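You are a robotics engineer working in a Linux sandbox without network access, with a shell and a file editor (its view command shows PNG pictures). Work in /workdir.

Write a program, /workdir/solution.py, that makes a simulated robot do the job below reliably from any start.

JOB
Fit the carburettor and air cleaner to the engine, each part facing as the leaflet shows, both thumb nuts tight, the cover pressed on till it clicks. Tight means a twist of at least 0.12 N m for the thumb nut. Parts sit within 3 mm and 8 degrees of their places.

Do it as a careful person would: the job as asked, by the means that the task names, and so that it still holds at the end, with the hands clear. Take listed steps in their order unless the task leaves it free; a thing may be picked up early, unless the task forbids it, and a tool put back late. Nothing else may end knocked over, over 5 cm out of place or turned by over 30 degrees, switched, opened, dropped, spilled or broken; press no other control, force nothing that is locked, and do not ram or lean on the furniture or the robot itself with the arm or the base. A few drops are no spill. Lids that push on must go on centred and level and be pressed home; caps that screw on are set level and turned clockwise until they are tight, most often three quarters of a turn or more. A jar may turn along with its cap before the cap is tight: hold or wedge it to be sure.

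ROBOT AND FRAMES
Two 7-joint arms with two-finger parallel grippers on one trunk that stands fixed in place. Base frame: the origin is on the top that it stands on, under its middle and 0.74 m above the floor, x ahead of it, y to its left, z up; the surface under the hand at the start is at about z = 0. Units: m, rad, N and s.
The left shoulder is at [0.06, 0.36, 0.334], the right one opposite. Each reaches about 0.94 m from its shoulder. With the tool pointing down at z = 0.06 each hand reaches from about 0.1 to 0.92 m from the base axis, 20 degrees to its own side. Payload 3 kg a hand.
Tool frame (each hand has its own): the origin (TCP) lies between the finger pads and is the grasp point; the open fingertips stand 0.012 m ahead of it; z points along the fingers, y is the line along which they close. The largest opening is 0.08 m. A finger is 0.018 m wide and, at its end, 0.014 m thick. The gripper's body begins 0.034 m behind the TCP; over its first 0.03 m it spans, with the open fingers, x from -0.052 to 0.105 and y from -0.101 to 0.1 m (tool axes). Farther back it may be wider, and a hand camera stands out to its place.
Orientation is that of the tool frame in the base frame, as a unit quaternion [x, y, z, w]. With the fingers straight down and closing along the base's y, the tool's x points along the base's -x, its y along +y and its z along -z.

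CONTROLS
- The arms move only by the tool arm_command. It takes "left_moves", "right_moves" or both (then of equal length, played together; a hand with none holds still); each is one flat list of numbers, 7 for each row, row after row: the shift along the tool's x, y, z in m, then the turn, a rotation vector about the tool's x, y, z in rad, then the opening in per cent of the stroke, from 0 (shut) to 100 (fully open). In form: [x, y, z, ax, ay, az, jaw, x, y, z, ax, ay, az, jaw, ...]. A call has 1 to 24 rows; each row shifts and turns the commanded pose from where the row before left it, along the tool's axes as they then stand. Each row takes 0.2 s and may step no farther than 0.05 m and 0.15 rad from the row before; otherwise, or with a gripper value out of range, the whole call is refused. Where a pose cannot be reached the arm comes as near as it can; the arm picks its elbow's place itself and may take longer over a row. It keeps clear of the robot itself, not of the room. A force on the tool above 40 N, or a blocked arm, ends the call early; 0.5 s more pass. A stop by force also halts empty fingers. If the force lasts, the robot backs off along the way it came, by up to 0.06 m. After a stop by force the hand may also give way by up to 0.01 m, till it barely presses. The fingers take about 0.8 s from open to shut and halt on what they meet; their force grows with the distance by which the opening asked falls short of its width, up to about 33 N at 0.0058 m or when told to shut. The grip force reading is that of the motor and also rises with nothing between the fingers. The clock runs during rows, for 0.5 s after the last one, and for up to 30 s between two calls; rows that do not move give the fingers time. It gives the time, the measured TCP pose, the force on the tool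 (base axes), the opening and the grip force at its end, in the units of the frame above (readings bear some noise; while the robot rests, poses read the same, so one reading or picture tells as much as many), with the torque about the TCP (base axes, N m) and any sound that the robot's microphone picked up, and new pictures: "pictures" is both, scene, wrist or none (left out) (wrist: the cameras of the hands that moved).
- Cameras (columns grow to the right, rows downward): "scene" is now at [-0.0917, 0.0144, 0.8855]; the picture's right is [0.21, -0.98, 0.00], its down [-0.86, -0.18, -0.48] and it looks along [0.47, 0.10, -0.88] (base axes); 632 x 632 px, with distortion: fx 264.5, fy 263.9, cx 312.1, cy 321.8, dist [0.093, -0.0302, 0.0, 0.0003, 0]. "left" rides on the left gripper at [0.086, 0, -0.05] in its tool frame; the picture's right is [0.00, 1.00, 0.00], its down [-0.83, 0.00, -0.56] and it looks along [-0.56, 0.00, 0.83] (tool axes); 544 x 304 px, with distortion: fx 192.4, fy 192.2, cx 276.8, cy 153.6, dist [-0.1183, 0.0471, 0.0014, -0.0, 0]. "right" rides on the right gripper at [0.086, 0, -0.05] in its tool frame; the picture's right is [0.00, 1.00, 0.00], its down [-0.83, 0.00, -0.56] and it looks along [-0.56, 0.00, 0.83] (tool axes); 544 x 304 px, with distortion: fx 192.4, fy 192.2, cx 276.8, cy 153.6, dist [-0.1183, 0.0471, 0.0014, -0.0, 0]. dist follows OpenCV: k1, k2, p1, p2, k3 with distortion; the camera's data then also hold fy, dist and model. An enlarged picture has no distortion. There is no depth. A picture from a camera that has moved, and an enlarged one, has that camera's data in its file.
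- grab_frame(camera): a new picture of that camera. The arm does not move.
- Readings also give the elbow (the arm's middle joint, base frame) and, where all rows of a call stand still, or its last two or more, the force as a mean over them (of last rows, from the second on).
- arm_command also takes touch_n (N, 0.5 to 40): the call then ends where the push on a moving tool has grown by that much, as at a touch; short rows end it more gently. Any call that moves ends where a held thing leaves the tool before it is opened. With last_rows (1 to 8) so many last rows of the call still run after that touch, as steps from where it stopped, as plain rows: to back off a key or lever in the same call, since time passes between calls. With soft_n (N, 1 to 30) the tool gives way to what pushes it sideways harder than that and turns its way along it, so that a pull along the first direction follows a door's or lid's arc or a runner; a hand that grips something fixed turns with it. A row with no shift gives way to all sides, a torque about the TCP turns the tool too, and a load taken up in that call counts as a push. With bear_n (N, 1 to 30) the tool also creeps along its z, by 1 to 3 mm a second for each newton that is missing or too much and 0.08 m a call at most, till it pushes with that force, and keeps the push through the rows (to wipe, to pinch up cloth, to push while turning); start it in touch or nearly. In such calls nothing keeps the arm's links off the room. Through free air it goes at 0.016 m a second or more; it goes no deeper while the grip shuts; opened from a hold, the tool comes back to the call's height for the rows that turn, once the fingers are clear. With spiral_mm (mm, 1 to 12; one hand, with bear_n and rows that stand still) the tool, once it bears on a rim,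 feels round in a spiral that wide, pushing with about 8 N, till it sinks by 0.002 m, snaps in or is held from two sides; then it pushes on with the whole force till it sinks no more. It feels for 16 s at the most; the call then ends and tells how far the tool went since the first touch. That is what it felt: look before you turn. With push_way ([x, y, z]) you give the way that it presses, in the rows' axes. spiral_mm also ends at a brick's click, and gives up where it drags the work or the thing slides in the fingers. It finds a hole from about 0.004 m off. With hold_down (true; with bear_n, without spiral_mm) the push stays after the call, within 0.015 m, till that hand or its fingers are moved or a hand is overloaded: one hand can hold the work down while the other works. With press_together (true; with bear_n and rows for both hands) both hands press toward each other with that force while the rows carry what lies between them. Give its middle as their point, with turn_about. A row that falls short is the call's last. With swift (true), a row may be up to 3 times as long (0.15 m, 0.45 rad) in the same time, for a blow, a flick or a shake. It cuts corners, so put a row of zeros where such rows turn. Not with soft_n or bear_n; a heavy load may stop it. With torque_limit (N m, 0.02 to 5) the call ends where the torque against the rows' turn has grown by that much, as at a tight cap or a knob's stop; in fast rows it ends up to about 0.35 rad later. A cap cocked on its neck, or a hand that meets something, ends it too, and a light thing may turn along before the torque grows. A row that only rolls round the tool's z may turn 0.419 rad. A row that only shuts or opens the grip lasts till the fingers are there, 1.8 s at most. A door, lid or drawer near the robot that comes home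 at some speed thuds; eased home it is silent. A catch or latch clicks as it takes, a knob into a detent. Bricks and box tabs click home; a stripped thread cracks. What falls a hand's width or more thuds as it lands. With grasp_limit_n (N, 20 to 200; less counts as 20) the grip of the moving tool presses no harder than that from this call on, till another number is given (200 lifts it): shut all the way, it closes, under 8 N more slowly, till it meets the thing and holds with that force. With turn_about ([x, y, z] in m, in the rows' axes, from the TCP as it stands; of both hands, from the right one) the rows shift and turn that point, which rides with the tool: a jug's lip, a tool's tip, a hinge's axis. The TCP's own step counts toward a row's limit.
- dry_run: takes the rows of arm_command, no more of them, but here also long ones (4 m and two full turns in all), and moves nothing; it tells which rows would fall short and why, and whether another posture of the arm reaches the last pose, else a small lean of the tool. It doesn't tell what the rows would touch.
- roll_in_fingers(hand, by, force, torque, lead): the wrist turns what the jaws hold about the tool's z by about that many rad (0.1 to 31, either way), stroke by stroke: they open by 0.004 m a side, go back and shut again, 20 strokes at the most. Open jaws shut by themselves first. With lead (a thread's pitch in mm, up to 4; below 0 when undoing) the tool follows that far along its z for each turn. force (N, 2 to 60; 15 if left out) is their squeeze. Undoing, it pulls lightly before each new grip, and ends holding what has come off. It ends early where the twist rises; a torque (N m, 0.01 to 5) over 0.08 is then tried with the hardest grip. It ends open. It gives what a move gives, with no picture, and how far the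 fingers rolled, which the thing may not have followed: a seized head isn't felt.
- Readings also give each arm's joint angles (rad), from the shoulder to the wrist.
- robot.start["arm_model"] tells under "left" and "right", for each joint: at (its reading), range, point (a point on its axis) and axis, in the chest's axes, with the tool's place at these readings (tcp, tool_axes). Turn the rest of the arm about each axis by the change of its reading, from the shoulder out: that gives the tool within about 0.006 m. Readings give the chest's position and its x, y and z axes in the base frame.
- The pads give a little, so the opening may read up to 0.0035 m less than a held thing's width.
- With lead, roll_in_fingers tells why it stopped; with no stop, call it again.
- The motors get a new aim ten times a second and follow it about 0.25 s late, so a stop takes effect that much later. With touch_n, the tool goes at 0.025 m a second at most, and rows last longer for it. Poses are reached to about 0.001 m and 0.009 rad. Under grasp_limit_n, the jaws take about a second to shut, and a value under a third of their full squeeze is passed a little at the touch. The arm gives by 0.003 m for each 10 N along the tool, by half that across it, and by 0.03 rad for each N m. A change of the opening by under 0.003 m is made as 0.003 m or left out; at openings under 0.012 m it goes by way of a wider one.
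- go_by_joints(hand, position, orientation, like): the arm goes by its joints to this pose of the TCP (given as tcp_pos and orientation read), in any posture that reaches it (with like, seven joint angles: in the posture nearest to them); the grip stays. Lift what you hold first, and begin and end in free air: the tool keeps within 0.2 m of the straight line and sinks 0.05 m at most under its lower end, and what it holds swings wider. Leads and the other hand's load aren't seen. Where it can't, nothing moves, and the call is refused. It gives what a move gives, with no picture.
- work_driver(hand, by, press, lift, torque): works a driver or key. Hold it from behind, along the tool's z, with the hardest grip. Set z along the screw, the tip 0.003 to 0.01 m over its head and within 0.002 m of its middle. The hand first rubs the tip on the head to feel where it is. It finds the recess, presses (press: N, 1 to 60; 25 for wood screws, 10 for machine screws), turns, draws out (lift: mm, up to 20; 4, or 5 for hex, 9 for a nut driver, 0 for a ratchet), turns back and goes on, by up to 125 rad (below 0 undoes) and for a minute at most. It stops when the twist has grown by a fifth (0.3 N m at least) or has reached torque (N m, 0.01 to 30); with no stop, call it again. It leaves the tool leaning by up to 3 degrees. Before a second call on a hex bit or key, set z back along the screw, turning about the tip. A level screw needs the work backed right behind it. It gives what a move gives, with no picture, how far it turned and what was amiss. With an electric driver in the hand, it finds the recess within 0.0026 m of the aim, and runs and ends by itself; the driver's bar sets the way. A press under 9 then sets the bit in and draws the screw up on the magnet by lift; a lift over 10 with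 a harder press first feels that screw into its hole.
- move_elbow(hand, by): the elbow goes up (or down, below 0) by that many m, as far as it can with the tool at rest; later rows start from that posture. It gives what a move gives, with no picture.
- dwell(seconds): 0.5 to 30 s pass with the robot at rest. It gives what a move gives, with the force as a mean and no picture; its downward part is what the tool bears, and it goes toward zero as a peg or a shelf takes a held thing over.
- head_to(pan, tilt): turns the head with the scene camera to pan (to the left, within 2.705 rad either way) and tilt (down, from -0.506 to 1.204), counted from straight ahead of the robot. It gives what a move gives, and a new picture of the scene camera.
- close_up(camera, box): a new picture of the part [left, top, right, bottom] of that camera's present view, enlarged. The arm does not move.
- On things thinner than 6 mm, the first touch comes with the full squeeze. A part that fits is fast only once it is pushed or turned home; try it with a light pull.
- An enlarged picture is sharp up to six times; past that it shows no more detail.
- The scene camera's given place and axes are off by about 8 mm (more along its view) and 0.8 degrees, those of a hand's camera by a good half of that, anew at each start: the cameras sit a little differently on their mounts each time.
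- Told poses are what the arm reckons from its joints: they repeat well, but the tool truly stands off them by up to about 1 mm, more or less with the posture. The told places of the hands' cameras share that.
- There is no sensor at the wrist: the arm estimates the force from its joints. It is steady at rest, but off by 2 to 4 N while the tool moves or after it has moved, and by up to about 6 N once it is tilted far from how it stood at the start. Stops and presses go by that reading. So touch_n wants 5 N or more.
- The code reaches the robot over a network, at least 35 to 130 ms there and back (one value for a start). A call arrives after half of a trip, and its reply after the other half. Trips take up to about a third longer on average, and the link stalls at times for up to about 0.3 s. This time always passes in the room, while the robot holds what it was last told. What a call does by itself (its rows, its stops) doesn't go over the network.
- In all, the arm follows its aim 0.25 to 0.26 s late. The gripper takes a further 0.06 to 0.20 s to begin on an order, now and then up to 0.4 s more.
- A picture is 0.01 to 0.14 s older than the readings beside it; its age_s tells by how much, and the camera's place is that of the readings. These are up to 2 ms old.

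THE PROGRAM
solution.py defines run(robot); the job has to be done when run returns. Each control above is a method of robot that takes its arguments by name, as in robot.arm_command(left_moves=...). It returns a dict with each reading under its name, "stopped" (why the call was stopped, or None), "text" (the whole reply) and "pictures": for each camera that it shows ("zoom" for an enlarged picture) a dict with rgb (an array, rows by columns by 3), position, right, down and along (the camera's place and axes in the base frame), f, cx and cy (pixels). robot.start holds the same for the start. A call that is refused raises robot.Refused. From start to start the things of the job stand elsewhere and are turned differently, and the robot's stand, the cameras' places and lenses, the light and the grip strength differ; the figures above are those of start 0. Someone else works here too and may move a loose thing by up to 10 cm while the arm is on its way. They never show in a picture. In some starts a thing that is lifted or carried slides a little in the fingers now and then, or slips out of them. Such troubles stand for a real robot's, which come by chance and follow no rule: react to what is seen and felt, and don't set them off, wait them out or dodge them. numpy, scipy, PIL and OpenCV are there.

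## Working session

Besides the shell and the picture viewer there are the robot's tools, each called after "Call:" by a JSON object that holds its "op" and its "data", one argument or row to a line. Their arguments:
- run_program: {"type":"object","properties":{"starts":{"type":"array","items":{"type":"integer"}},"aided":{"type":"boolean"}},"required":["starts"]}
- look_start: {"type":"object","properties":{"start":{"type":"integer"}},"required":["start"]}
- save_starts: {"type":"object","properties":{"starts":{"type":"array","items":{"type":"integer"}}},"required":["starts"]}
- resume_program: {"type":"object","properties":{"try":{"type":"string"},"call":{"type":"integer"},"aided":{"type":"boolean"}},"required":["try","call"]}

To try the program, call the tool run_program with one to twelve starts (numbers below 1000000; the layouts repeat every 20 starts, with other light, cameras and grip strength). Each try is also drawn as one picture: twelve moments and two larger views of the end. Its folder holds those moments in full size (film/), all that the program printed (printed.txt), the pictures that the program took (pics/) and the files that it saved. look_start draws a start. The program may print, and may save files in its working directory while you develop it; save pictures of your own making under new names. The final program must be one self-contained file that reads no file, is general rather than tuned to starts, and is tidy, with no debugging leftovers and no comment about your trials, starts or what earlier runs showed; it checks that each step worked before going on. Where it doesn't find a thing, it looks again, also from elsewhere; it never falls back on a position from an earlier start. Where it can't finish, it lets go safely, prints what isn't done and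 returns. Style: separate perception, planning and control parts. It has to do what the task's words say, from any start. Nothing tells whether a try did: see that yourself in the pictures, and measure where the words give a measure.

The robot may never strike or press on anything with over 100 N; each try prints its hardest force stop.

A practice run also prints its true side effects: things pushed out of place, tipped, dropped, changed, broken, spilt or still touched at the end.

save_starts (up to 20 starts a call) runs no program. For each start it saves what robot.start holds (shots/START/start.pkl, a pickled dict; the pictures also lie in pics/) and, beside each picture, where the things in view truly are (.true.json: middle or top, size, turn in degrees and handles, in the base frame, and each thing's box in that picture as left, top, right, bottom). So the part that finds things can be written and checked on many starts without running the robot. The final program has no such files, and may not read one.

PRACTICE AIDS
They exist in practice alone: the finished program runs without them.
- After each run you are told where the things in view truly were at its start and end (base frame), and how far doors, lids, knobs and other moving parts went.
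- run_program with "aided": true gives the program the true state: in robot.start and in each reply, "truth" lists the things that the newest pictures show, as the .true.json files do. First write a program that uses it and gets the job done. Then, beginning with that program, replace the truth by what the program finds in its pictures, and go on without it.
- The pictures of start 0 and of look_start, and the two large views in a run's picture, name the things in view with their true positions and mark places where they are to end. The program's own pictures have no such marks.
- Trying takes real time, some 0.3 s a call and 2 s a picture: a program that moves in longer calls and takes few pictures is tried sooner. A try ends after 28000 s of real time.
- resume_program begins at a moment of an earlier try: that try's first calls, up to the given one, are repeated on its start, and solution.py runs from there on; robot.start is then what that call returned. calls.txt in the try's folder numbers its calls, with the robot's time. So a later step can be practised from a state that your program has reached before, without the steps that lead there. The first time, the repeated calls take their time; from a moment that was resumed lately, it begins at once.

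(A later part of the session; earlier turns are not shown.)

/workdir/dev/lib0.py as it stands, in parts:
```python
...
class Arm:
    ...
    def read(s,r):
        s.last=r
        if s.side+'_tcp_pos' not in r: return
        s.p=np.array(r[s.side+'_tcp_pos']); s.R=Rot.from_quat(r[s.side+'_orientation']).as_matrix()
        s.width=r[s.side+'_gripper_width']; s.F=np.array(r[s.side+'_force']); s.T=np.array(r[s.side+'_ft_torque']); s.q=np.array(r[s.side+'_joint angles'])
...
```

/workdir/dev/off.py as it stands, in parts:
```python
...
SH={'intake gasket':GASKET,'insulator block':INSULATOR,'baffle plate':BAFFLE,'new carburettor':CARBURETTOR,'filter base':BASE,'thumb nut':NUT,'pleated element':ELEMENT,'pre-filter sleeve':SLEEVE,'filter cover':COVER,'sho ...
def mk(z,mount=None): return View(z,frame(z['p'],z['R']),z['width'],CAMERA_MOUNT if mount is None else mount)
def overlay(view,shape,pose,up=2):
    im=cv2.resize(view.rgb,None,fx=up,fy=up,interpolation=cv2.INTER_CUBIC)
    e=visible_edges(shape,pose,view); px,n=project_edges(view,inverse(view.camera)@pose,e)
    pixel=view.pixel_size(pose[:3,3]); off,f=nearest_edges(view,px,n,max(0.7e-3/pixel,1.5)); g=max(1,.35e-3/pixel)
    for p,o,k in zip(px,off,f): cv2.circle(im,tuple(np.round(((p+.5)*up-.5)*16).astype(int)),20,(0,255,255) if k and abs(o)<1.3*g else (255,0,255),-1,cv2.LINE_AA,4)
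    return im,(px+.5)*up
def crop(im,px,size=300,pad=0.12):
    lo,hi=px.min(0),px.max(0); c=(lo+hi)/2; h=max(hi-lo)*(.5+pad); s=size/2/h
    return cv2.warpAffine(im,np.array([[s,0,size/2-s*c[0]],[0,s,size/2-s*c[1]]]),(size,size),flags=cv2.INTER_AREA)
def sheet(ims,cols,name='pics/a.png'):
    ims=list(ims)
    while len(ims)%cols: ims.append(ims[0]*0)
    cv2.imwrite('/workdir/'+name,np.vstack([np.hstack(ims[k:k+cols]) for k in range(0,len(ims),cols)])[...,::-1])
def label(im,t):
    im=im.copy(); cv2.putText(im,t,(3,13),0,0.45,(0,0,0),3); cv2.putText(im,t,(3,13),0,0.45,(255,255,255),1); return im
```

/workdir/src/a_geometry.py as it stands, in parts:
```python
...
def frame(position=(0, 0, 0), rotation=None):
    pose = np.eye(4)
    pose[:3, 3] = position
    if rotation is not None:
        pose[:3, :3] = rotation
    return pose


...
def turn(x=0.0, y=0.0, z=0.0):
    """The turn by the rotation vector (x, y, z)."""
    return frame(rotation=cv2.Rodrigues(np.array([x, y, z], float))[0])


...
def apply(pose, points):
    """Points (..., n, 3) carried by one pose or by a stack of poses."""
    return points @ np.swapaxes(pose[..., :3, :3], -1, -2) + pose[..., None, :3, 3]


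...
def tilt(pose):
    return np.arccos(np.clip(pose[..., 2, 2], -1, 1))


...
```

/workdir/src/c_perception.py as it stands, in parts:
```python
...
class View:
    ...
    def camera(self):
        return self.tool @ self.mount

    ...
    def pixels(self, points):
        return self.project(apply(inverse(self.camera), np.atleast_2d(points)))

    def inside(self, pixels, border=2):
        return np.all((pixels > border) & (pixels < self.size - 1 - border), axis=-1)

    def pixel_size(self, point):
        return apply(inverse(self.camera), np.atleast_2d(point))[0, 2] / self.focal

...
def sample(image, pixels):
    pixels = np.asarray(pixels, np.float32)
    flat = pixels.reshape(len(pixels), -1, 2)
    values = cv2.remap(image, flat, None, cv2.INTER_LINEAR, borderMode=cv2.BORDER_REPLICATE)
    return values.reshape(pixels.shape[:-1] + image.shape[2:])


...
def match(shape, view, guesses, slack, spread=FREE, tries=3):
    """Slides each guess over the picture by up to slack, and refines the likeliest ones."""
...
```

View /workdir/pics/a.png

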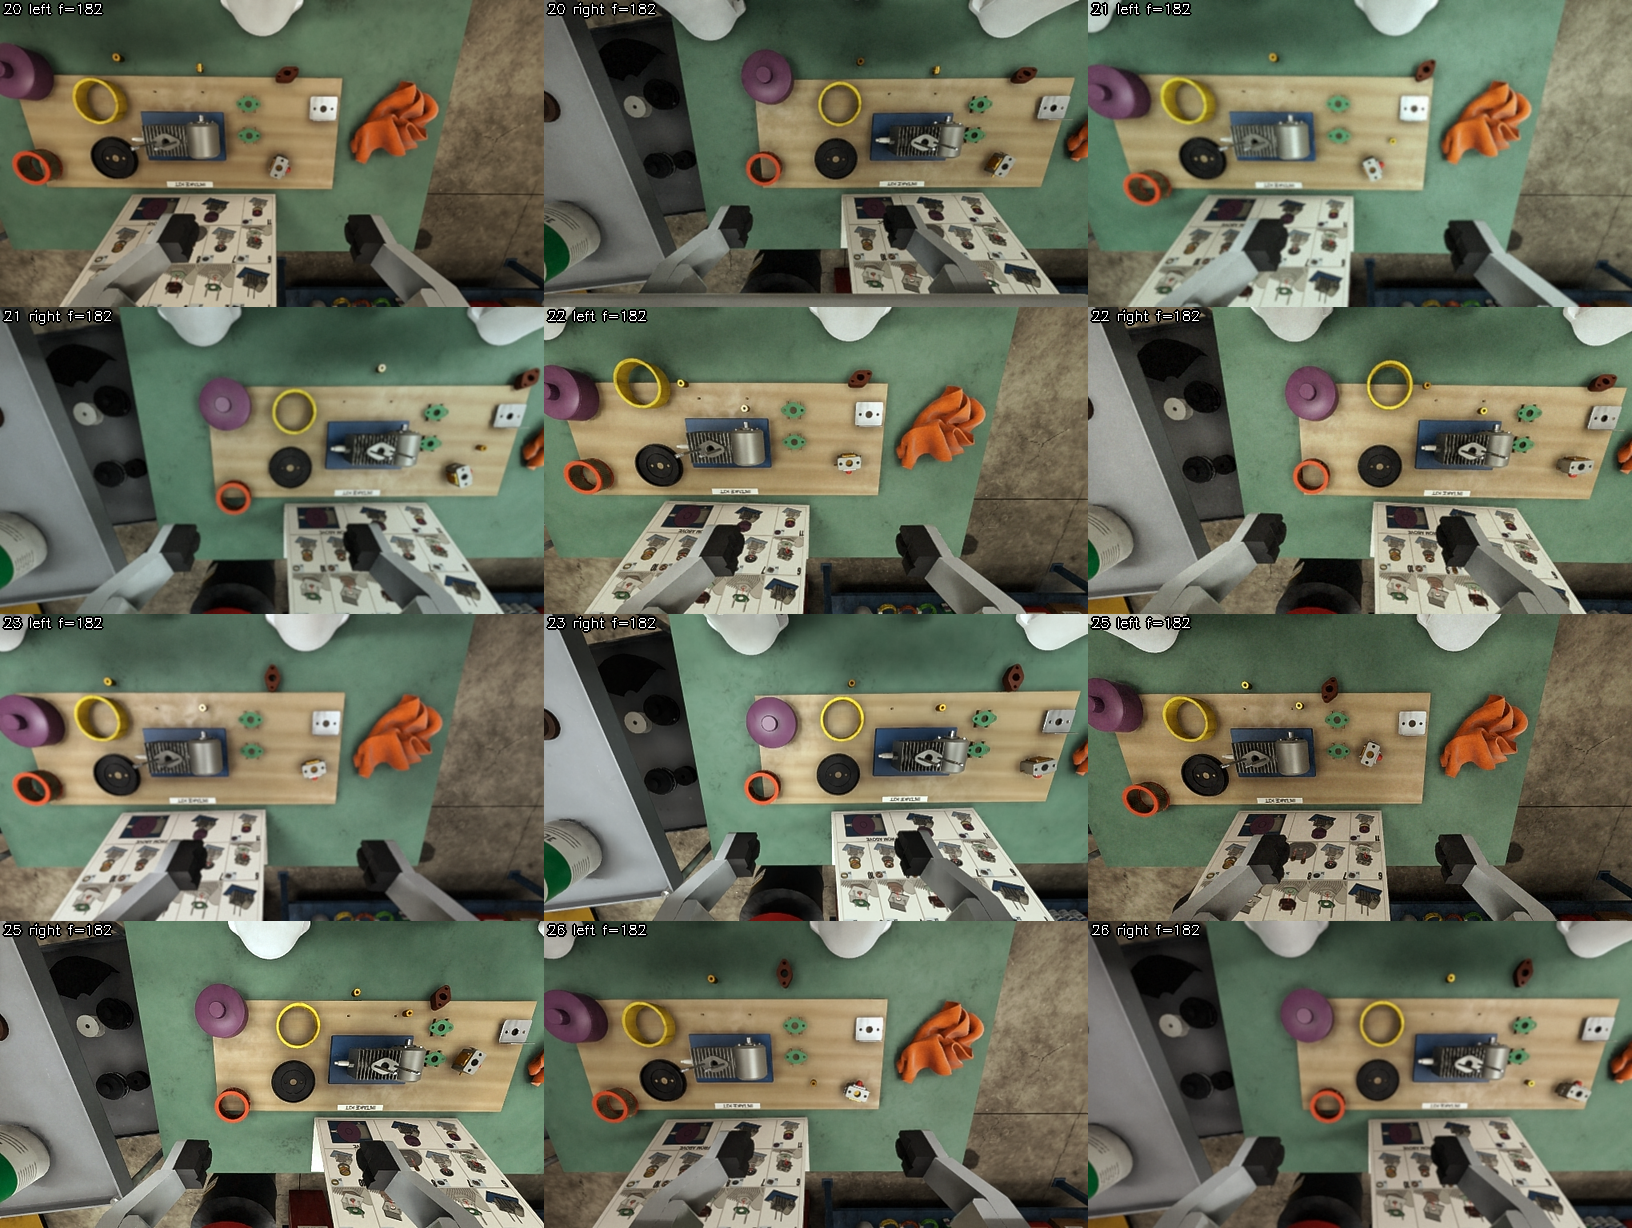

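```bash
cd /workdir && cut -c1-170 runs/007_start19/log.txt | sed -n 1,45p | sed 's/T \[.*w/w/' ; cat dev/e3.py | head -60
```

```text
goto [ 0.45 -0.55  0.35] t 1.3 e 0.0 [-0.44 -0.36 -0.01  2.4  -0.    1.1  -0.45] -> [-0.42 -0.36 -0.03  2.4  -0.01  1.1  -0.44] [0.3 0.  0.1] None
===== gasket
goto [0.37  0.025 0.27 ] t 3.9 e 0.0 [ 0.81 -0.19  0.02  2.46  0.    0.87 -0.75] -> [ 0.78 -0.19  0.04  2.46  0.01  0.87 -0.75] [0.  0.1 0.1] None
left t 5.3 at [0.3698 0.0248 0.1161] err mm [-0.2 -0.2 -0.4] deg [ 0.16 -0.16  0.  ] F [-1.   1.9 -0.2] w 0.056 q [ 0.76  0.15  0.06  2.55 -0.01  0.
left t 8.2 at [0.3701 0.025  0.0568] err mm [0.1 0.  0.3] deg [0. 0. 0.] F [-1.4  0.8 -0.7] w 0.056 q [ 0.81  0.32  0.01  2.52  0.    0.29 -0.75]
left t 10.1 at [0.3696 0.0255 0.026 ] err mm [-0.4  0.5 -0.5] deg [-0.32 -0.    0.  ] F [-0.6  0.9 -0.3] w 0.056 q [ 0.82  0.42  0.    2.5  -0.01  0
left t 12.8 at [0.3695 0.0256 0.0264] err mm [-0.1  0.1  0.4] deg [0. 0. 0.] F [ 0.2  1.6 -0.3] w 0.037 q [ 0.82  0.42  0.    2.5  -0.01  0.23 -0.74
grip 17.7 
left t 14.6 at [0.3702 0.0257 0.0564] err mm [ 0.2  0.7 -0.1] deg [ 0.   -0.16 -0.  ] F [ 0.1  0.5 -0.5] w 0.037 q [ 0.82  0.32  0.    2.52 -0.02  0
left t 16.1 at [0.3692 0.0251 0.27  ] err mm [-0.8  0.1  0. ] deg [-0.    0.16  0.  ] F [-0.6  0.8 -0.4] w 0.037 q [ 0.79 -0.19  0.04  2.46  0.    0
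goto [ 0.374 -0.149  0.27 ] t 17.9 e 0.0 [ 1.01  0.21  0.01  1.96 -0.    0.97 -0.55] -> [ 0.97  0.21  0.05  1.96 -0.01  0.97 -0.55] [ 0.3 -0.2 -0.1] None
left t 18.9 at [ 0.3739 -0.1494  0.2067] err mm [-0.6  0.  -0.2] deg [-0.16 -0.    0.  ] F [-1.2  1.  -0.4] w 0.037 q [ 0.96  0.3   0.06  2.01 -0.02
left t 20.7 at [ 0.3745 -0.1491  0.185 ] err mm [0.  0.3 0.1] deg [-0.16 -0.    0.  ] F [-0.8  1.7  0.1] w 0.037 q [ 0.96  0.33  0.06  2.03 -0.03  0
STOP stopped in row 17 (left hand): the force on the tool changed by as much as was asked; the commanded pose now lies on the row's line, as far along as the tool got
left t 24.9 at [ 0.375  -0.15    0.1102] err mm [ 0.5 -0.6  6.8] deg [0.32 0.   0.  ] F [-1.3  1.1  1.6] w 0.037 q [ 0.98  0.47  0.03  2.04 -0.02  0
stopped in row 17 (left hand): the force on the tool changed by as much as was asked; the commanded pose now lies on the row's line, as far along as the tool got bottom a
left t 25.8 at [ 0.375  -0.1499  0.1109] err mm [ 0.   0.1 -0.3] deg [0. 0. 0.] F [-0.5  1.3  0.5] w 0.037 q [ 0.98  0.47  0.03  2.04 -0.02  0.63 -0
left t 28.1 at [ 0.375  -0.1499  0.1109] err mm [0. 0. 0.] deg [0. 0. 0.] F [-0.4  1.3  0.5] w 0.046 q [ 0.98  0.47  0.03  2.04 -0.02  0.63 -0.54]

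left t 31.1 at [ 0.3746 -0.1494  0.1711] err mm [-0.4  0.5  0.2] deg [-0.   -0.   -0.08] F [-0.8  1.9 -0.6] w 0.046 q [ 0.97  0.35  0.04  2.04 -0.02
TRUTH [('intake gasket', [0.375, -0.151, 0.099], -90.0, 0), ('short engine', [0.375, -0.145, 0.09], -90.0, 0)]
left t 32.1 at [ 0.3745 -0.1497  0.2307] err mm [-0.1 -0.3 -0.4] deg [0.16 0.   0.08] F [-0.7  1.6 -0.7] w 0.046 q [ 0.96  0.26  0.06  2.   -0.01  0
===== insulator
goto [0.262 0.129 0.27 ] t 34.5 e 0.0 [ 0.84 -0.71  0.01  2.89  0.01  0.97 -1.3 ] -> [ 0.85 -0.72  0.    2.89  0.    0.96 -1.3 ] [-0.4  0.6  0.3] None
left t 35.8 at [0.2623 0.1288 0.1192] err mm [ 0.3 -0.2  0.2] deg [-0.1  -0.05 -0.13] F [-0.8  0.5  0.3] w 0.08 q [ 0.85 -0.22  0.    3.01  0.01  0.
left t 38.8 at [0.2621 0.129  0.0583] err mm [ 0.1  0.  -0.7] deg [0. 0. 0.] F [-0.7  1.2  0.2] w 0.08 q [ 0.84  0.08  0.01  2.98  0.    0.08 -1.3 ]
left t 40.6 at [0.2617 0.1291 0.0291] err mm [-0.3  0.1  0.1] deg [-0.1  -0.05 -0.13] F [-0.8  0.7 -0.3] w 0.08 q [ 0.85  0.23  0.    2.95 -0.01 -0.
left t 43.6 at [0.2617 0.1291 0.0291] err mm [0. 0. 0.] deg [0. 0. 0.] F [-0.7  0.8 -0.3] w 0.0611 q [ 0.85  0.23  0.    2.96 -0.01 -0.04 -1.29]
grip 18.1 
left t 45.3 at [0.262  0.1292 0.0594] err mm [0.  0.2 0.4] deg [0. 0. 0.] F [-0.7  0.2 -0.6] w 0.0611 q [ 0.83  0.08  0.02  2.99 -0.01  0.08 -1.29]
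left t 46.9 at [0.2613 0.1294 0.2694] err mm [-0.7  0.4 -0.6] deg [0. 0. 0.] F [-1.   0.   0.1] w 0.0611 q [ 0.83 -0.71  0.03  2.89  0.02  0.97 -1.3
goto [ 0.375 -0.15   0.27 ] t 50.8 e 0.0 [ 1.01  0.21  0.    1.96 -0.    0.97  1.02] -> [ 0.95  0.22  0.07  1.95 -0.02  0.98  1.02] [-0.3 -0.3  0.1] None
left t 51.8 at [ 0.3754 -0.1497  0.2186] err mm [ 0.3  0.6 -0. ] deg [ 0.   -0.11 -0.34] F [-0.3  1.4  0.2] w 0.0611 q [ 0.95  0.28  0.07  2.   -0.02  
left t 53.6 at [ 0.375  -0.1503  0.1962] err mm [-0.1  0.  -0.4] deg [0.23 0.46 0.23] F [ 0.2  0.8 -0.2] w 0.0611 q [ 0.95  0.32  0.07  2.02 -0.04  
STOP stopped in row 15 (left hand): the force on the tool changed by as much as was asked; the commanded pose now lies on the row's line, as far along as the tool got
left t 57.1 at [ 0.3757 -0.1504  0.1346] err mm [ 0.6 -0.1 18. ] deg [ 0.   -0.11  0.34] F [0.  1.6 0.5] w 0.0611 q [ 0.99  0.43  0.03  2.03 -0.02  
stopped in row 15 (left hand): the force on the tool changed by as much as was asked; the commanded pose now lies on the row's line, as far along as the tool got bottom a
left t 58.0 at [ 0.3755 -0.1505  0.1354] err mm [-0.2 -0.1 -0.2] deg [0. 0. 0.] F [-0.5  2.   0.1] w 0.0611 q [ 0.99  0.43  0.03  2.03 -0.02  0.69  
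left t 60.1 at [ 0.3755 -0.1505  0.1354] err mm [0. 0. 0.] deg [-0.   -0.   -0.57] F [-0.3  1.9  0.5] w 0.07 q [ 0.99  0.43  0.03  2.03 -0.02  0.69 

left t 63.1 at [ 0.375  -0.1506  0.1959] err mm [-0.5 -0.1  0.5] deg [0. 0. 0.] F [-1.7  1.5 -1.4] w 0.07 q [ 0.98  0.32  0.04  2.01 -0.01  0.81  1.
TRUTH [('insulator block', [0.375, -0.151, 0.108], -90.0, 0), ('intake gasket', [0.375, -0.151, 0.099], -90.0, 0), ('short engine', [0.375, -0.145, 0.09], -90.0, 0)]
left t 64.1 at [ 0.3754 -0.1506  0.2551] err mm [ 0.4  0.  -0.8] deg [0. 0. 0.] F [-1.9  1.  -0.6] w 0.07 q [ 0.98  0.23  0.04  1.97 -0.01  0.94  1.
===== baffle
goto [0.3   0.215 0.27 ] t 66.3 e 0.0 [ 0.5  -0.65 -0.03  2.81  0.1   1.21  0.43] -> [ 0.51 -0.66 -0.03  2.82  0.1   1.2   0.44] [-0.8  0.1  0.4] None
def nut(robot):
    z=robot.close_up(camera='right',box=[200,100,340,250])
    return [t['yaw'] for t in z['truth'] if t['name'] in('thumb nut','short engine') and t['centre'][0]>0.3]
def run(robot):
    A=Arm(robot,'right')
    r=robot.dwell(seconds=0.5); A.read(r)
    p0=np.array([0.3751,-0.1281,0]); R0=A.R@Rot.from_rotvec([0,0,-0.5]).as_matrix()
    def turn(depth,dx,ang,step,R=R0,lim=200):
        A.move(jaw=32,hold=3); 
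        p=p0+[0,0,0.1735+0.012-depth]+R[:,0]*dx
        A.move(p+[0,0,0.002],R); A.move(p,R)
        A.move(jaw=0,hold=5,grasp_limit_n=lim)
        n=int(round(abs(ang)/step))
        r=A.send([[0,0,0,0,0,np.sign(ang)*step,0]]*n,turn_about=[-dx,0,0])
        return nut(robot),A.width,r['right_grip_force']
    for depth,dx,step,lim in ((.006,0,.1,200),(.010,0,.1,20),(.010,0,.1,200),(.0115,0,.1,200),(.0115,0,.4,200),(.0115,0.003,.1,200),(.0115,0.0055,.1,200),(.0115,0,.025,200)):
        u=turn(.0115,0,-1.2,.1,R=R0@Rot.from_rotvec([0,0,1.2]).as_matrix())
        a=[turn(depth,dx,1.2,step,lim=lim) for k in range(3)]
        log('RES',depth,dx,step,lim,'undo',u[0],a)
    A.move(jaw=32,hold=3)
```

```bash
cd /workdir && cut -c1-260 runs/014_start19/log.txt | head -30; grep -h -i "torque\|twist" runs/01[0-4]_start19/log.txt | cut -c1-250 | sort | uniq -c | sort -rn | head -12
```

```text
right t 436.3 at [ 0.3751 -0.1282  0.1737] err mm [0. 0. 0.] deg [0. 0. 0.] F [0.6 2.9 1.5] T [-0.33  0.19  0.17] w 0.0253 q [ 0.48 -0.17  0.16  2.73  0.09  0.6  -1.01]
right t 437.9 at [ 0.3752 -0.1285  0.1763] err mm [ 0.1 -0.4  0.3] deg [-0.02 -0.01  0.19] F [0.7 1.  0.7] T [-0.07  0.22 -0.14] w 0.0253 q [ 0.4  -0.18  0.24  2.73  0.12  0.61 -0.32]
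right t 438.6 at [ 0.3756 -0.1275  0.1743] err mm [0.5 0.6 0.3] deg [-0.02 -0.01  0.04] F [0.4 2.  0.6] T [-0.27  0.14 -0.09] w 0.0253 q [ 0.4  -0.17  0.24  2.73  0.12  0.6  -0.32]
right t 440.6 at [ 0.3757 -0.1275  0.1744] err mm [0.1 0.  0.1] deg [-0.05  0.11 -0.36] F [-0.5  2.3  0.9] T [-0.34 -0.13  0.01] w 0.015 q [ 0.4  -0.17  0.24  2.73  0.11  0.6  -0.33]
right t 445.2 at [ 0.3751 -0.1275  0.1745] err mm [0. 0. 0.] deg [0. 0. 0.] F [-0.1  1.6  1.7] T [ 0.09 -0.01  0.04] w 0.026 q [ 0.53 -0.17  0.11  2.73  0.08  0.6  -1.5 ]
right t 446.0 at [ 0.3756 -0.1286  0.1812] err mm [ 0.5 -0.5 -0.3] deg [ 0.01 -0.09  0.18] F [-0.7  1.2 -0.6] T [-0.07  0.1   0.02] w 0.026 q [ 0.52 -0.19  0.11  2.73  0.08  0.62 -1.5 ]
right t 446.8 at [ 0.3747 -0.1284  0.179 ] err mm [-0.4 -0.3 -0.5] deg [ 0.   -0.09  0.08] F [-0.8  2.3 -0.3] T [-0.15  0.05  0.05] w 0.026 q [ 0.52 -0.18  0.11  2.73  0.08  0.62 -1.5 ]
right t 448.9 at [ 0.3753 -0.1279  0.1793] err mm [0.6 0.5 0.3] deg [0.02 0.26 0.1 ] F [-0.9  2.3  1.1] T [-0.16 -0.08 -0.05] w 0.015 q [ 0.52 -0.18  0.11  2.73  0.08  0.61 -1.49]
right t 453.5 at [ 0.3755 -0.1279  0.1791] err mm [ 0.   0.  -0.1] deg [-0.27 -0.5   0.  ] F [-0.5  1.6  1.9] T [-0.2  -0.06  0.17] w 0.026 q [ 0.4  -0.18  0.24  2.73  0.12  0.62 -0.33]
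right t 455.9 at [ 0.3746 -0.1281  0.1818] err mm [-0.5  0.   0.3] deg [ 0.22  0.05 -0.02] F [0.6 2.2 0.5] T [-0.36  0.16  0.08] w 0.026 q [ 0.52 -0.19  0.11  2.73  0.07  0.62 -1.49]
right t 456.6 at [ 0.3749 -0.1284  0.1794] err mm [-0.2 -0.3 -0.1] deg [0.12 0.1  0.24] F [0.7 2.1 1.3] T [-0.27  0.1   0.28] w 0.026 q [ 0.52 -0.18  0.11  2.73  0.07  0.62 -1.49]
right t 458.8 at [ 0.3755 -0.1279  0.18  ] err mm [0.6 0.5 0.6] deg [-0.41 -0.02  0.01] F [1.1 2.4 1.6] T [-0.44  0.15  0.15] w 0.0151 q [ 0.53 -0.19  0.11  2.73  0.08  0.61 -1.5 ]
right t 463.4 at [ 0.3754 -0.1278  0.1804] err mm [ 0.   0.  -0.1] deg [-0.05 -0.15  0.36] F [0.9 4.1 0.4] T [-0.38  0.25  0.04] w 0.0257 q [ 0.39 -0.19  0.25  2.73  0.12  0.61 -0.32]
right t 465.8 at [ 0.3753 -0.1279  0.1804] err mm [ 0.2  0.2 -1.1] deg [-0.14  0.12 -0.17] F [0.6 2.1 0.6] T [-0.27  0.09 -0.01] w 0.0257 q [ 0.53 -0.19  0.11  2.73  0.08  0.61 -1.5 ]
right t 466.6 at [ 0.3753 -0.128   0.1804] err mm [0.2 0.1 0.9] deg [-0.08  0.22 -0.17] F [0.6 2.  0.4] T [-0.27  0.07 -0.02] w 0.0257 q [ 0.53 -0.19  0.11  2.73  0.08  0.61 -1.5 ]
right t 469.0 at [ 0.3754 -0.128   0.1803] err mm [ 0.1  0.  -0.1] deg [-0.19 -0.55 -0.  ] F [1.4 3.5 0.3] T [-0.53  0.12  0.  ] w 0.0149 q [ 0.53 -0.18  0.1   2.73  0.09  0.62 -1.51]
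RES 0.006 0 0.1 200 undo [113.0, -90.0] [([46.0, -90.0], 0.015, 36.6), ([41.0, -90.0], 0.0147, 37.0), ([40.0, -90.0], 0.0149, 37.1)]
right t 473.5 at [ 0.375  -0.1283  0.1803] err mm [0. 0. 0.] deg [0.06 0.15 0.1 ] F [0.9 2.5 0.9] T [-0.32  0.21 -0.02] w 0.0259 q [ 0.4  -0.19  0.25  2.73  0.12  0.62 -0.32]
right t 474.3 at [ 0.3749 -0.1286  0.1758] err mm [-0.2 -0.5 -0.2] deg [-0.17  0.05  0.04] F [0.8 2.2 0.2] T [-0.16  0.    0.24] w 0.0259 q [ 0.4  -0.18  0.24  2.74  0.12  0.6  -0.33]
right t 475.1 at [ 0.3753 -0.1275  0.174 ] err mm [0.2 0.6 0. ] deg [-0.22  0.15 -0.06] F [-0.5  1.8  1.5] T [-0.23 -0.08  0.22] w 0.0259 q [ 0.4  -0.17  0.25  2.73  0.12  0.59 -0.33]
right t 477.2 at [ 0.3753 -0.1278  0.1738] err mm [ 0.  -0.3 -0.2] deg [ 0.51 -0.27  0.1 ] F [-0.5  0.3  1.3] T [-0.44  0.12  0.2 ] w 0.0151 q [ 0.39 -0.17  0.25  2.73  0.11  0.6  -0.32]
right t 481.8 at [ 0.3751 -0.1278  0.1741] err mm [ 0.1 -0.1  0. ] deg [-0.1  -0.61 -0.  ] F [0.9 1.5 0.9] T [-0.29  0.19  0.18] w 0.0251 q [ 0.52 -0.17  0.12  2.73  0.08  0.61 -1.5 ]
right t 482.6 at [ 0.3751 -0.1278  0.1769] err mm [ 0.   0.3 -0.6] deg [-0.24  0.18 -0.17] F [0.5 2.7 0.4] T [-0.37  0.15  0.07] w 0.0251 q [ 0.52 -0.18  0.12  2.73  0.08  0.6  -1.51]
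right t 483.3 at [ 0.3753 -0.1278  0.176 ] err mm [0.2 0.3 0.5] deg [-0.14  0.12 -0.17] F [0.3 1.9 1. ] T [-0.26  0.14  0.07] w 0.0251 q [ 0.52 -0.18  0.12  2.73  0.08  0.6  -1.5 ]
right t 485.7 at [ 0.3752 -0.1283  0.1755] err mm [-0.1 -0.5 -0.5] deg [-0.06 -0.1   0.  ] F [0.6 2.1 0.9] T [-0.21  0.12  0.13] w 0.0154 q [ 0.52 -0.18  0.12  2.73  0.08  0.6  -1.5 ]
right t 490.3 at [ 0.3748 -0.1282  0.1754] err mm [0. 0. 0.] deg [0. 0. 0.] F [0.7 0.5 0.7] T [-0.25  0.12  0.03] w 0.0253 q [ 0.39 -0.18  0.26  2.73  0.11  0.61 -0.32]
right t 492.8 at [ 0.3753 -0.1283  0.1776] err mm [ 0.2 -0.2  0.1] deg [-0.23  0.18 -0.07] F [0.2 1.7 1.2] T [-0.09  0.23  0.01] w 0.0253 q [ 0.52 -0.18  0.12  2.73  0.08  0.6  -1.5 ]
right t 493.5 at [ 0.375  -0.1283  0.1749] err mm [-0.1 -0.2 -0.6] deg [ 0.22  0.05 -0.02] F [1.  1.6 1.4] T [-0.09  0.26  0.08] w 0.0253 q [ 0.52 -0.17  0.12  2.73  0.07  0.6  -1.49]
right t 495.9 at [ 0.3752 -0.1282  0.1753] err mm [0.2 0.1 0.4] deg [-0.    0.   -0.16] F [-0.1  1.8  1.9] T [-0.17  0.1   0.07] w 0.0154 q [ 0.52 -0.17  0.12  2.73  0.07  0.6  -1.5 ]
right t 500.6 at [ 0.3751 -0.1282  0.1752] err mm [0. 0. 0.] deg [0. 0. 0.] F [0.4 1.8 1.2] T [-0.15  0.26  0.01] w 0.0254 q [ 0.39 -0.18  0.25  2.73  0.11  0.6  -0.32]
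     10 STOP stopped in row 3 (right hand): the torque grew by the amount asked; the commanded pose is now the measured one
      5 STOP stopped in row 2 (right hand): the torque grew by the amount asked; the commanded pose is now the measured one
      2 STOP stopped in row 9 (right hand): the torque grew by the amount asked; the commanded pose is now the measured one
      2 STOP stopped in row 6 (right hand): the torque grew by the amount asked; the commanded pose is now the measured one
      2 STOP stopped in row 5 (right hand): the torque grew by the amount asked; the commanded pose is now the measured one
      2 STOP stopped in row 4 (right hand): the torque grew by the amount asked; the commanded pose is now the measured one
      2 STOP stopped in row 10 (right hand): the torque grew by the amount asked; the commanded pose is now the measured one
      1 STOP stopped in row 7 (right hand): the torque grew by the amount asked; the commanded pose is now the measured one
      1 STOP stopped in row 12 (right hand): the torque grew by the amount asked; the commanded pose is now the measured one
      1 RES limit 0.3 [np.float64(0.17), np.float64(0.14)] [('thumb ', [0.377, -0.124, 0.165], -160.0)] stops so far: 1, the hardest at 50 N | stopped in row 5 (right hand): the torque
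      1 RES limit 0.25 [np.float64(0.58), np.float64(0.07)] [('thumb ', [0.375, -0.128, 0.165], -127.0)] stopped in row 3 (right hand): the torque grew by the amount asked; the commande
      1 RES limit 0.25 [np.float64(0.57), np.float64(0.24)] [('thumb ', [0.379, -0.125, 0.165], -121.0)] stopped in row 7 (right hand): the torque grew by the amount asked; the commande
```

```bash
cd /workdir
cat > dev/t3.py <<'E'
exec(open('/workdir/dev/off.py').read())
ims=[]
for n in (20,21,22,23,25,26,28,29,30):
    S=pickle.load(open(f'runs/015_start{n}/shots.pkl','rb'))
    for z in S:
        if z['tag']=='near new carburettor': ims.append(label(z['rgb'][:,100:-100],f'{n}'))
for n in (20,21,22,23,25,26):
    S=pickle.load(open(f'runs/015_start{n}/shots.pkl','rb'))
    z=[z for z in S if z['tag']=='near filter cover'][0]; ims.append(label(z['rgb'][:,100:-100],f'{n}'))
sheet(ims,5)
E
python3 dev/t3.py
```

```text
(no output)
```

View /workdir/pics/a.png

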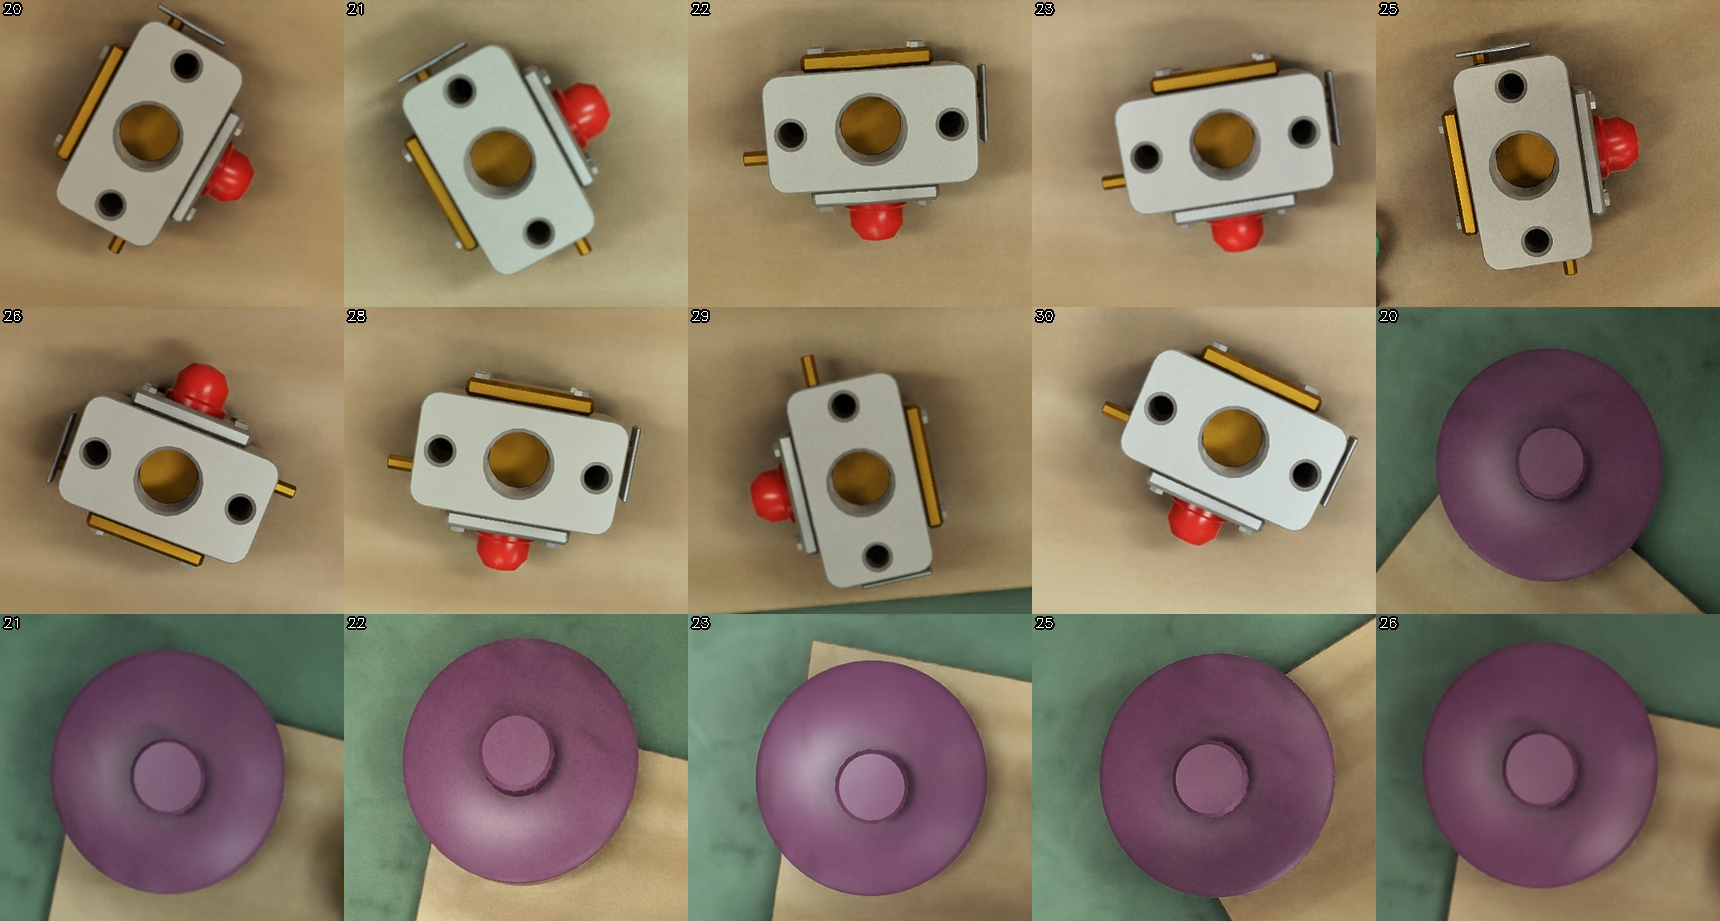

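```bash
cd /workdir && cat > dev/t3.py <<'E'
exec(open('/workdir/dev/off.py').read())
ims=[]
for n in (21,23,26):
    S=pickle.load(open(f'runs/015_start{n}/shots.pkl','rb'))
    for name in ('filter cover','pleated element','pre-filter sleeve','filter base'):
        sh=SH[name]; best=[]
        t=[t for z in S if z['truth'] for t in z['truth'] if t['name']==name][0]; c=np.array(t['centre'])
        for z in S:
            if z['side']=='scene': continue
            v=mk(z); G=frame(c)@turn(z=t['yaw']*DEG)@frame(-sh.middle)
            if v.inside(v.pixels(apply(G,sh.edges[:,:3]))).mean()<0.9 or v.pixel_size(c)>1.1e-3: continue
            d=c-v.camera[:3,3]; best.append((np.hypot(*d[:2])/abs(d[2]),v,G))
        o,v,G=max(best,key=lambda b:b[0])
        s=match(sh,v,[G],0.02)
        im,px=overlay(v,sh,s.pose,4)
        ims.append(label(crop(im,px,size=440),'%s ob %.0f sup %.2f tilt %.1f'%(name,np.arctan(o)/DEG,s.support,tilt(s.pose)/DEG)))
sheet(ims,4)
E
python3 dev/t3.py
```

```text
(no output)
```

View /workdir/pics/a.png

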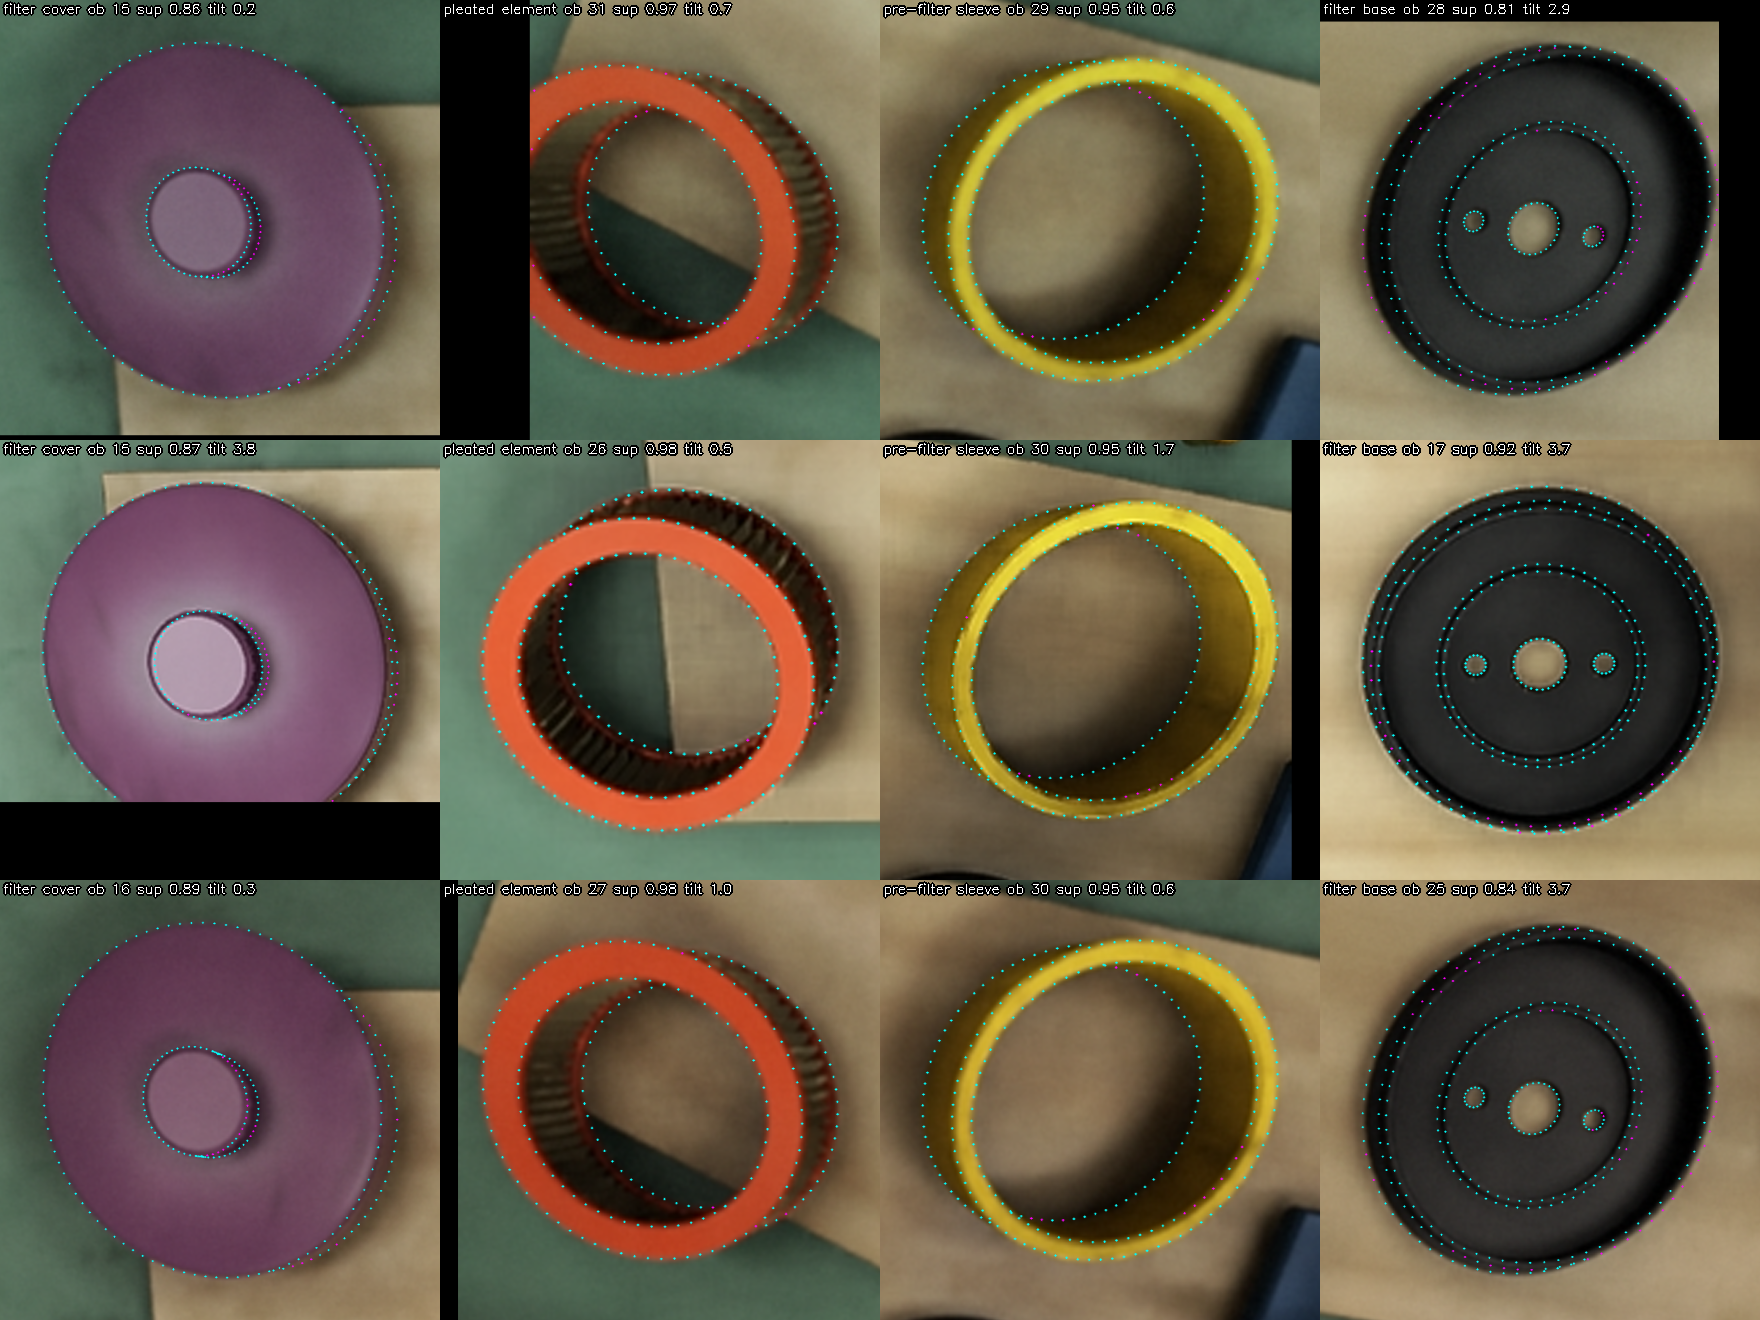

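```bash
cd /workdir && cat > dev/t3.py <<'E'
exec(open('/workdir/dev/off.py').read())
from collections import defaultdict
L=pickle.load(open('dev/layouts.pkl','rb'))
A=np.array([[1,-1,0],[.5,.5,-1],[1/3,1/3,1/3]]).T
D=defaultdict(list); casts=[]
for n in (20,21,22,23,25,26,28,29,30):
    S=pickle.load(open(f'runs/015_start{n}/shots.pkl','rb'))
    y0=[t for t in L[n-20] if 'board' in t['name']][0]['centre'][1]
    for side in('left','right'):
        z=[z for z in S if z['tag']=='full' and z['side']==side][0]; v=mk(z)
        g=lambda xs,ys,h: np.array([[x,y0+y,h] for x in np.linspace(*xs,15) for y in np.linspace(*ys,30)])
        wood=np.median(sample(v.tone,v.pixels(g((.25,.5),(-.3,.3),.01))[None])[0],0)
        mat=np.median(sample(v.tone,v.pixels(g((.14,.2),(-.3,.3),.0))[None])[0],0)
        casts.append(wood@A); D['mat'].append((mat-wood)@A)
        D['blue'].append((np.median(sample(v.tone,v.pixels(np.array([[x,y0+y,.02] for x in(.32,.43) for y in np.linspace(-.08,.0,9)]))[None])[0],0)-wood)@A)
        for z in S:
            if z['side']!=side or not z['tag'].startswith('near'): continue
            name=z['tag'][5:]; sh=SH[name]; v=mk(z)
            t=min([t for t in z['truth'] if t['name']==name],key=lambda t:np.linalg.norm(v.pixels(t['centre'])-v.size/2))
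            ctr=np.array(t['centre']) if sh is not FLANGE else np.array([.375,y0,.098])
            if sh is BAFFLE: ctr[2]=.02
            s=match(sh,v,[frame(ctr)@turn(z=t['yaw']*DEG)@frame(-sh.middle)],0.02)
            if s.support<.5: continue
            for c,p in sh.colours: D[name+' '+c].append((np.median(sample(v.tone,v.pixels(apply(s.pose,p))[None])[0],0)-wood)@A)
c=np.array(casts); print('wood',c.mean(0),c.std(0),np.exp(c.mean(0)@np.linalg.inv(A))-25)
for k,d in D.items():
    d=np.array(d); print('%-28s'%k,len(d),'mean',d.mean(0),'sd',d.std(0),'min',d.min(0),'max',d.max(0),(np.exp((d.mean(0)+c.mean(0))@np.linalg.inv(A))-25).round())
E
python3 dev/t3.py
```

```text
wood [0.1  0.32 5.02] [0.03 0.04 0.1 ] [152.88 135.63  97.76]
mat                          18 mean [-0.31 -0.24 -0.32] sd [0.02 0.02 0.07] min [-0.33 -0.27 -0.44] max [-0.26 -0.2  -0.17] [ 77. 101.  80.]
blue                         18 mean [-0.27 -0.56 -0.54] sd [0.02 0.03 0.04] min [-0.31 -0.64 -0.64] max [-0.22 -0.5  -0.46] [50. 64. 79.]
baffle plate steel           9 mean [-0.14 -0.32  0.44] sd [0.01 0.01 0.07] min [-0.15 -0.34  0.32] max [-0.13 -0.3   0.52] [207. 215. 211.]
insulator block brown        9 mean [ 0.35  0.15 -0.68] sd [0.03 0.03 0.12] min [ 0.3   0.09 -0.8 ] max [ 0.41  0.19 -0.4 ] [89. 47. 32.]
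new carburettor steel        9 mean [-0.12 -0.27  0.32] sd [0.01 0.01 0.04] min [-0.13 -0.28  0.24] max [-0.11 -0.25  0.39] [185. 190. 177.]
new carburettor red          9 mean [ 0.96  0.35 -0.34] sd [0.11 0.08 0.11] min [ 0.73  0.18 -0.43] max [ 1.08  0.43 -0.12] [205.  54.  44.]
intake gasket mint           18 mean [-0.54 -0.24 -0.08] sd [0.02 0.01 0.07] min [-0.58 -0.25 -0.2 ] max [-0.5  -0.23  0.03] [ 91. 155. 108.]
thumb nut brass              18 mean [ 0.12  0.75 -0.15] sd [0.04 0.08 0.2 ] min [ 0.05  0.43 -0.76] max [0.2  0.82 0.08] [184. 142.  39.]
short engine steel           18 mean [-0.1  -0.23  0.09] sd [0.01 0.02 0.09] min [-0.12 -0.26 -0.07] max [-0.08 -0.19  0.24] [147. 147. 133.]
pleated element orange       9 mean [ 0.66  0.49 -0.23] sd [0.04 0.02 0.08] min [ 0.6   0.47 -0.32] max [ 0.72  0.53 -0.12] [207.  83.  45.]
filter cover purple          9 mean [ 0.25 -0.35 -0.33] sd [0.01 0.02 0.09] min [ 0.22 -0.38 -0.48] max [ 0.26 -0.32 -0.19] [104.  66.  86.]
filter base black            9 mean [-0.08 -0.26 -0.8 ] sd [0.01 0.02 0.08] min [-0.09 -0.29 -0.9 ] max [-0.06 -0.22 -0.64] [45. 44. 41.]
pre-filter sleeve yellow     8 mean [-0.02  0.81  0.01] sd [0.03 0.02 0.09] min [-0.08  0.77 -0.11] max [0.03 0.83 0.18] [208. 190.  48.]
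```

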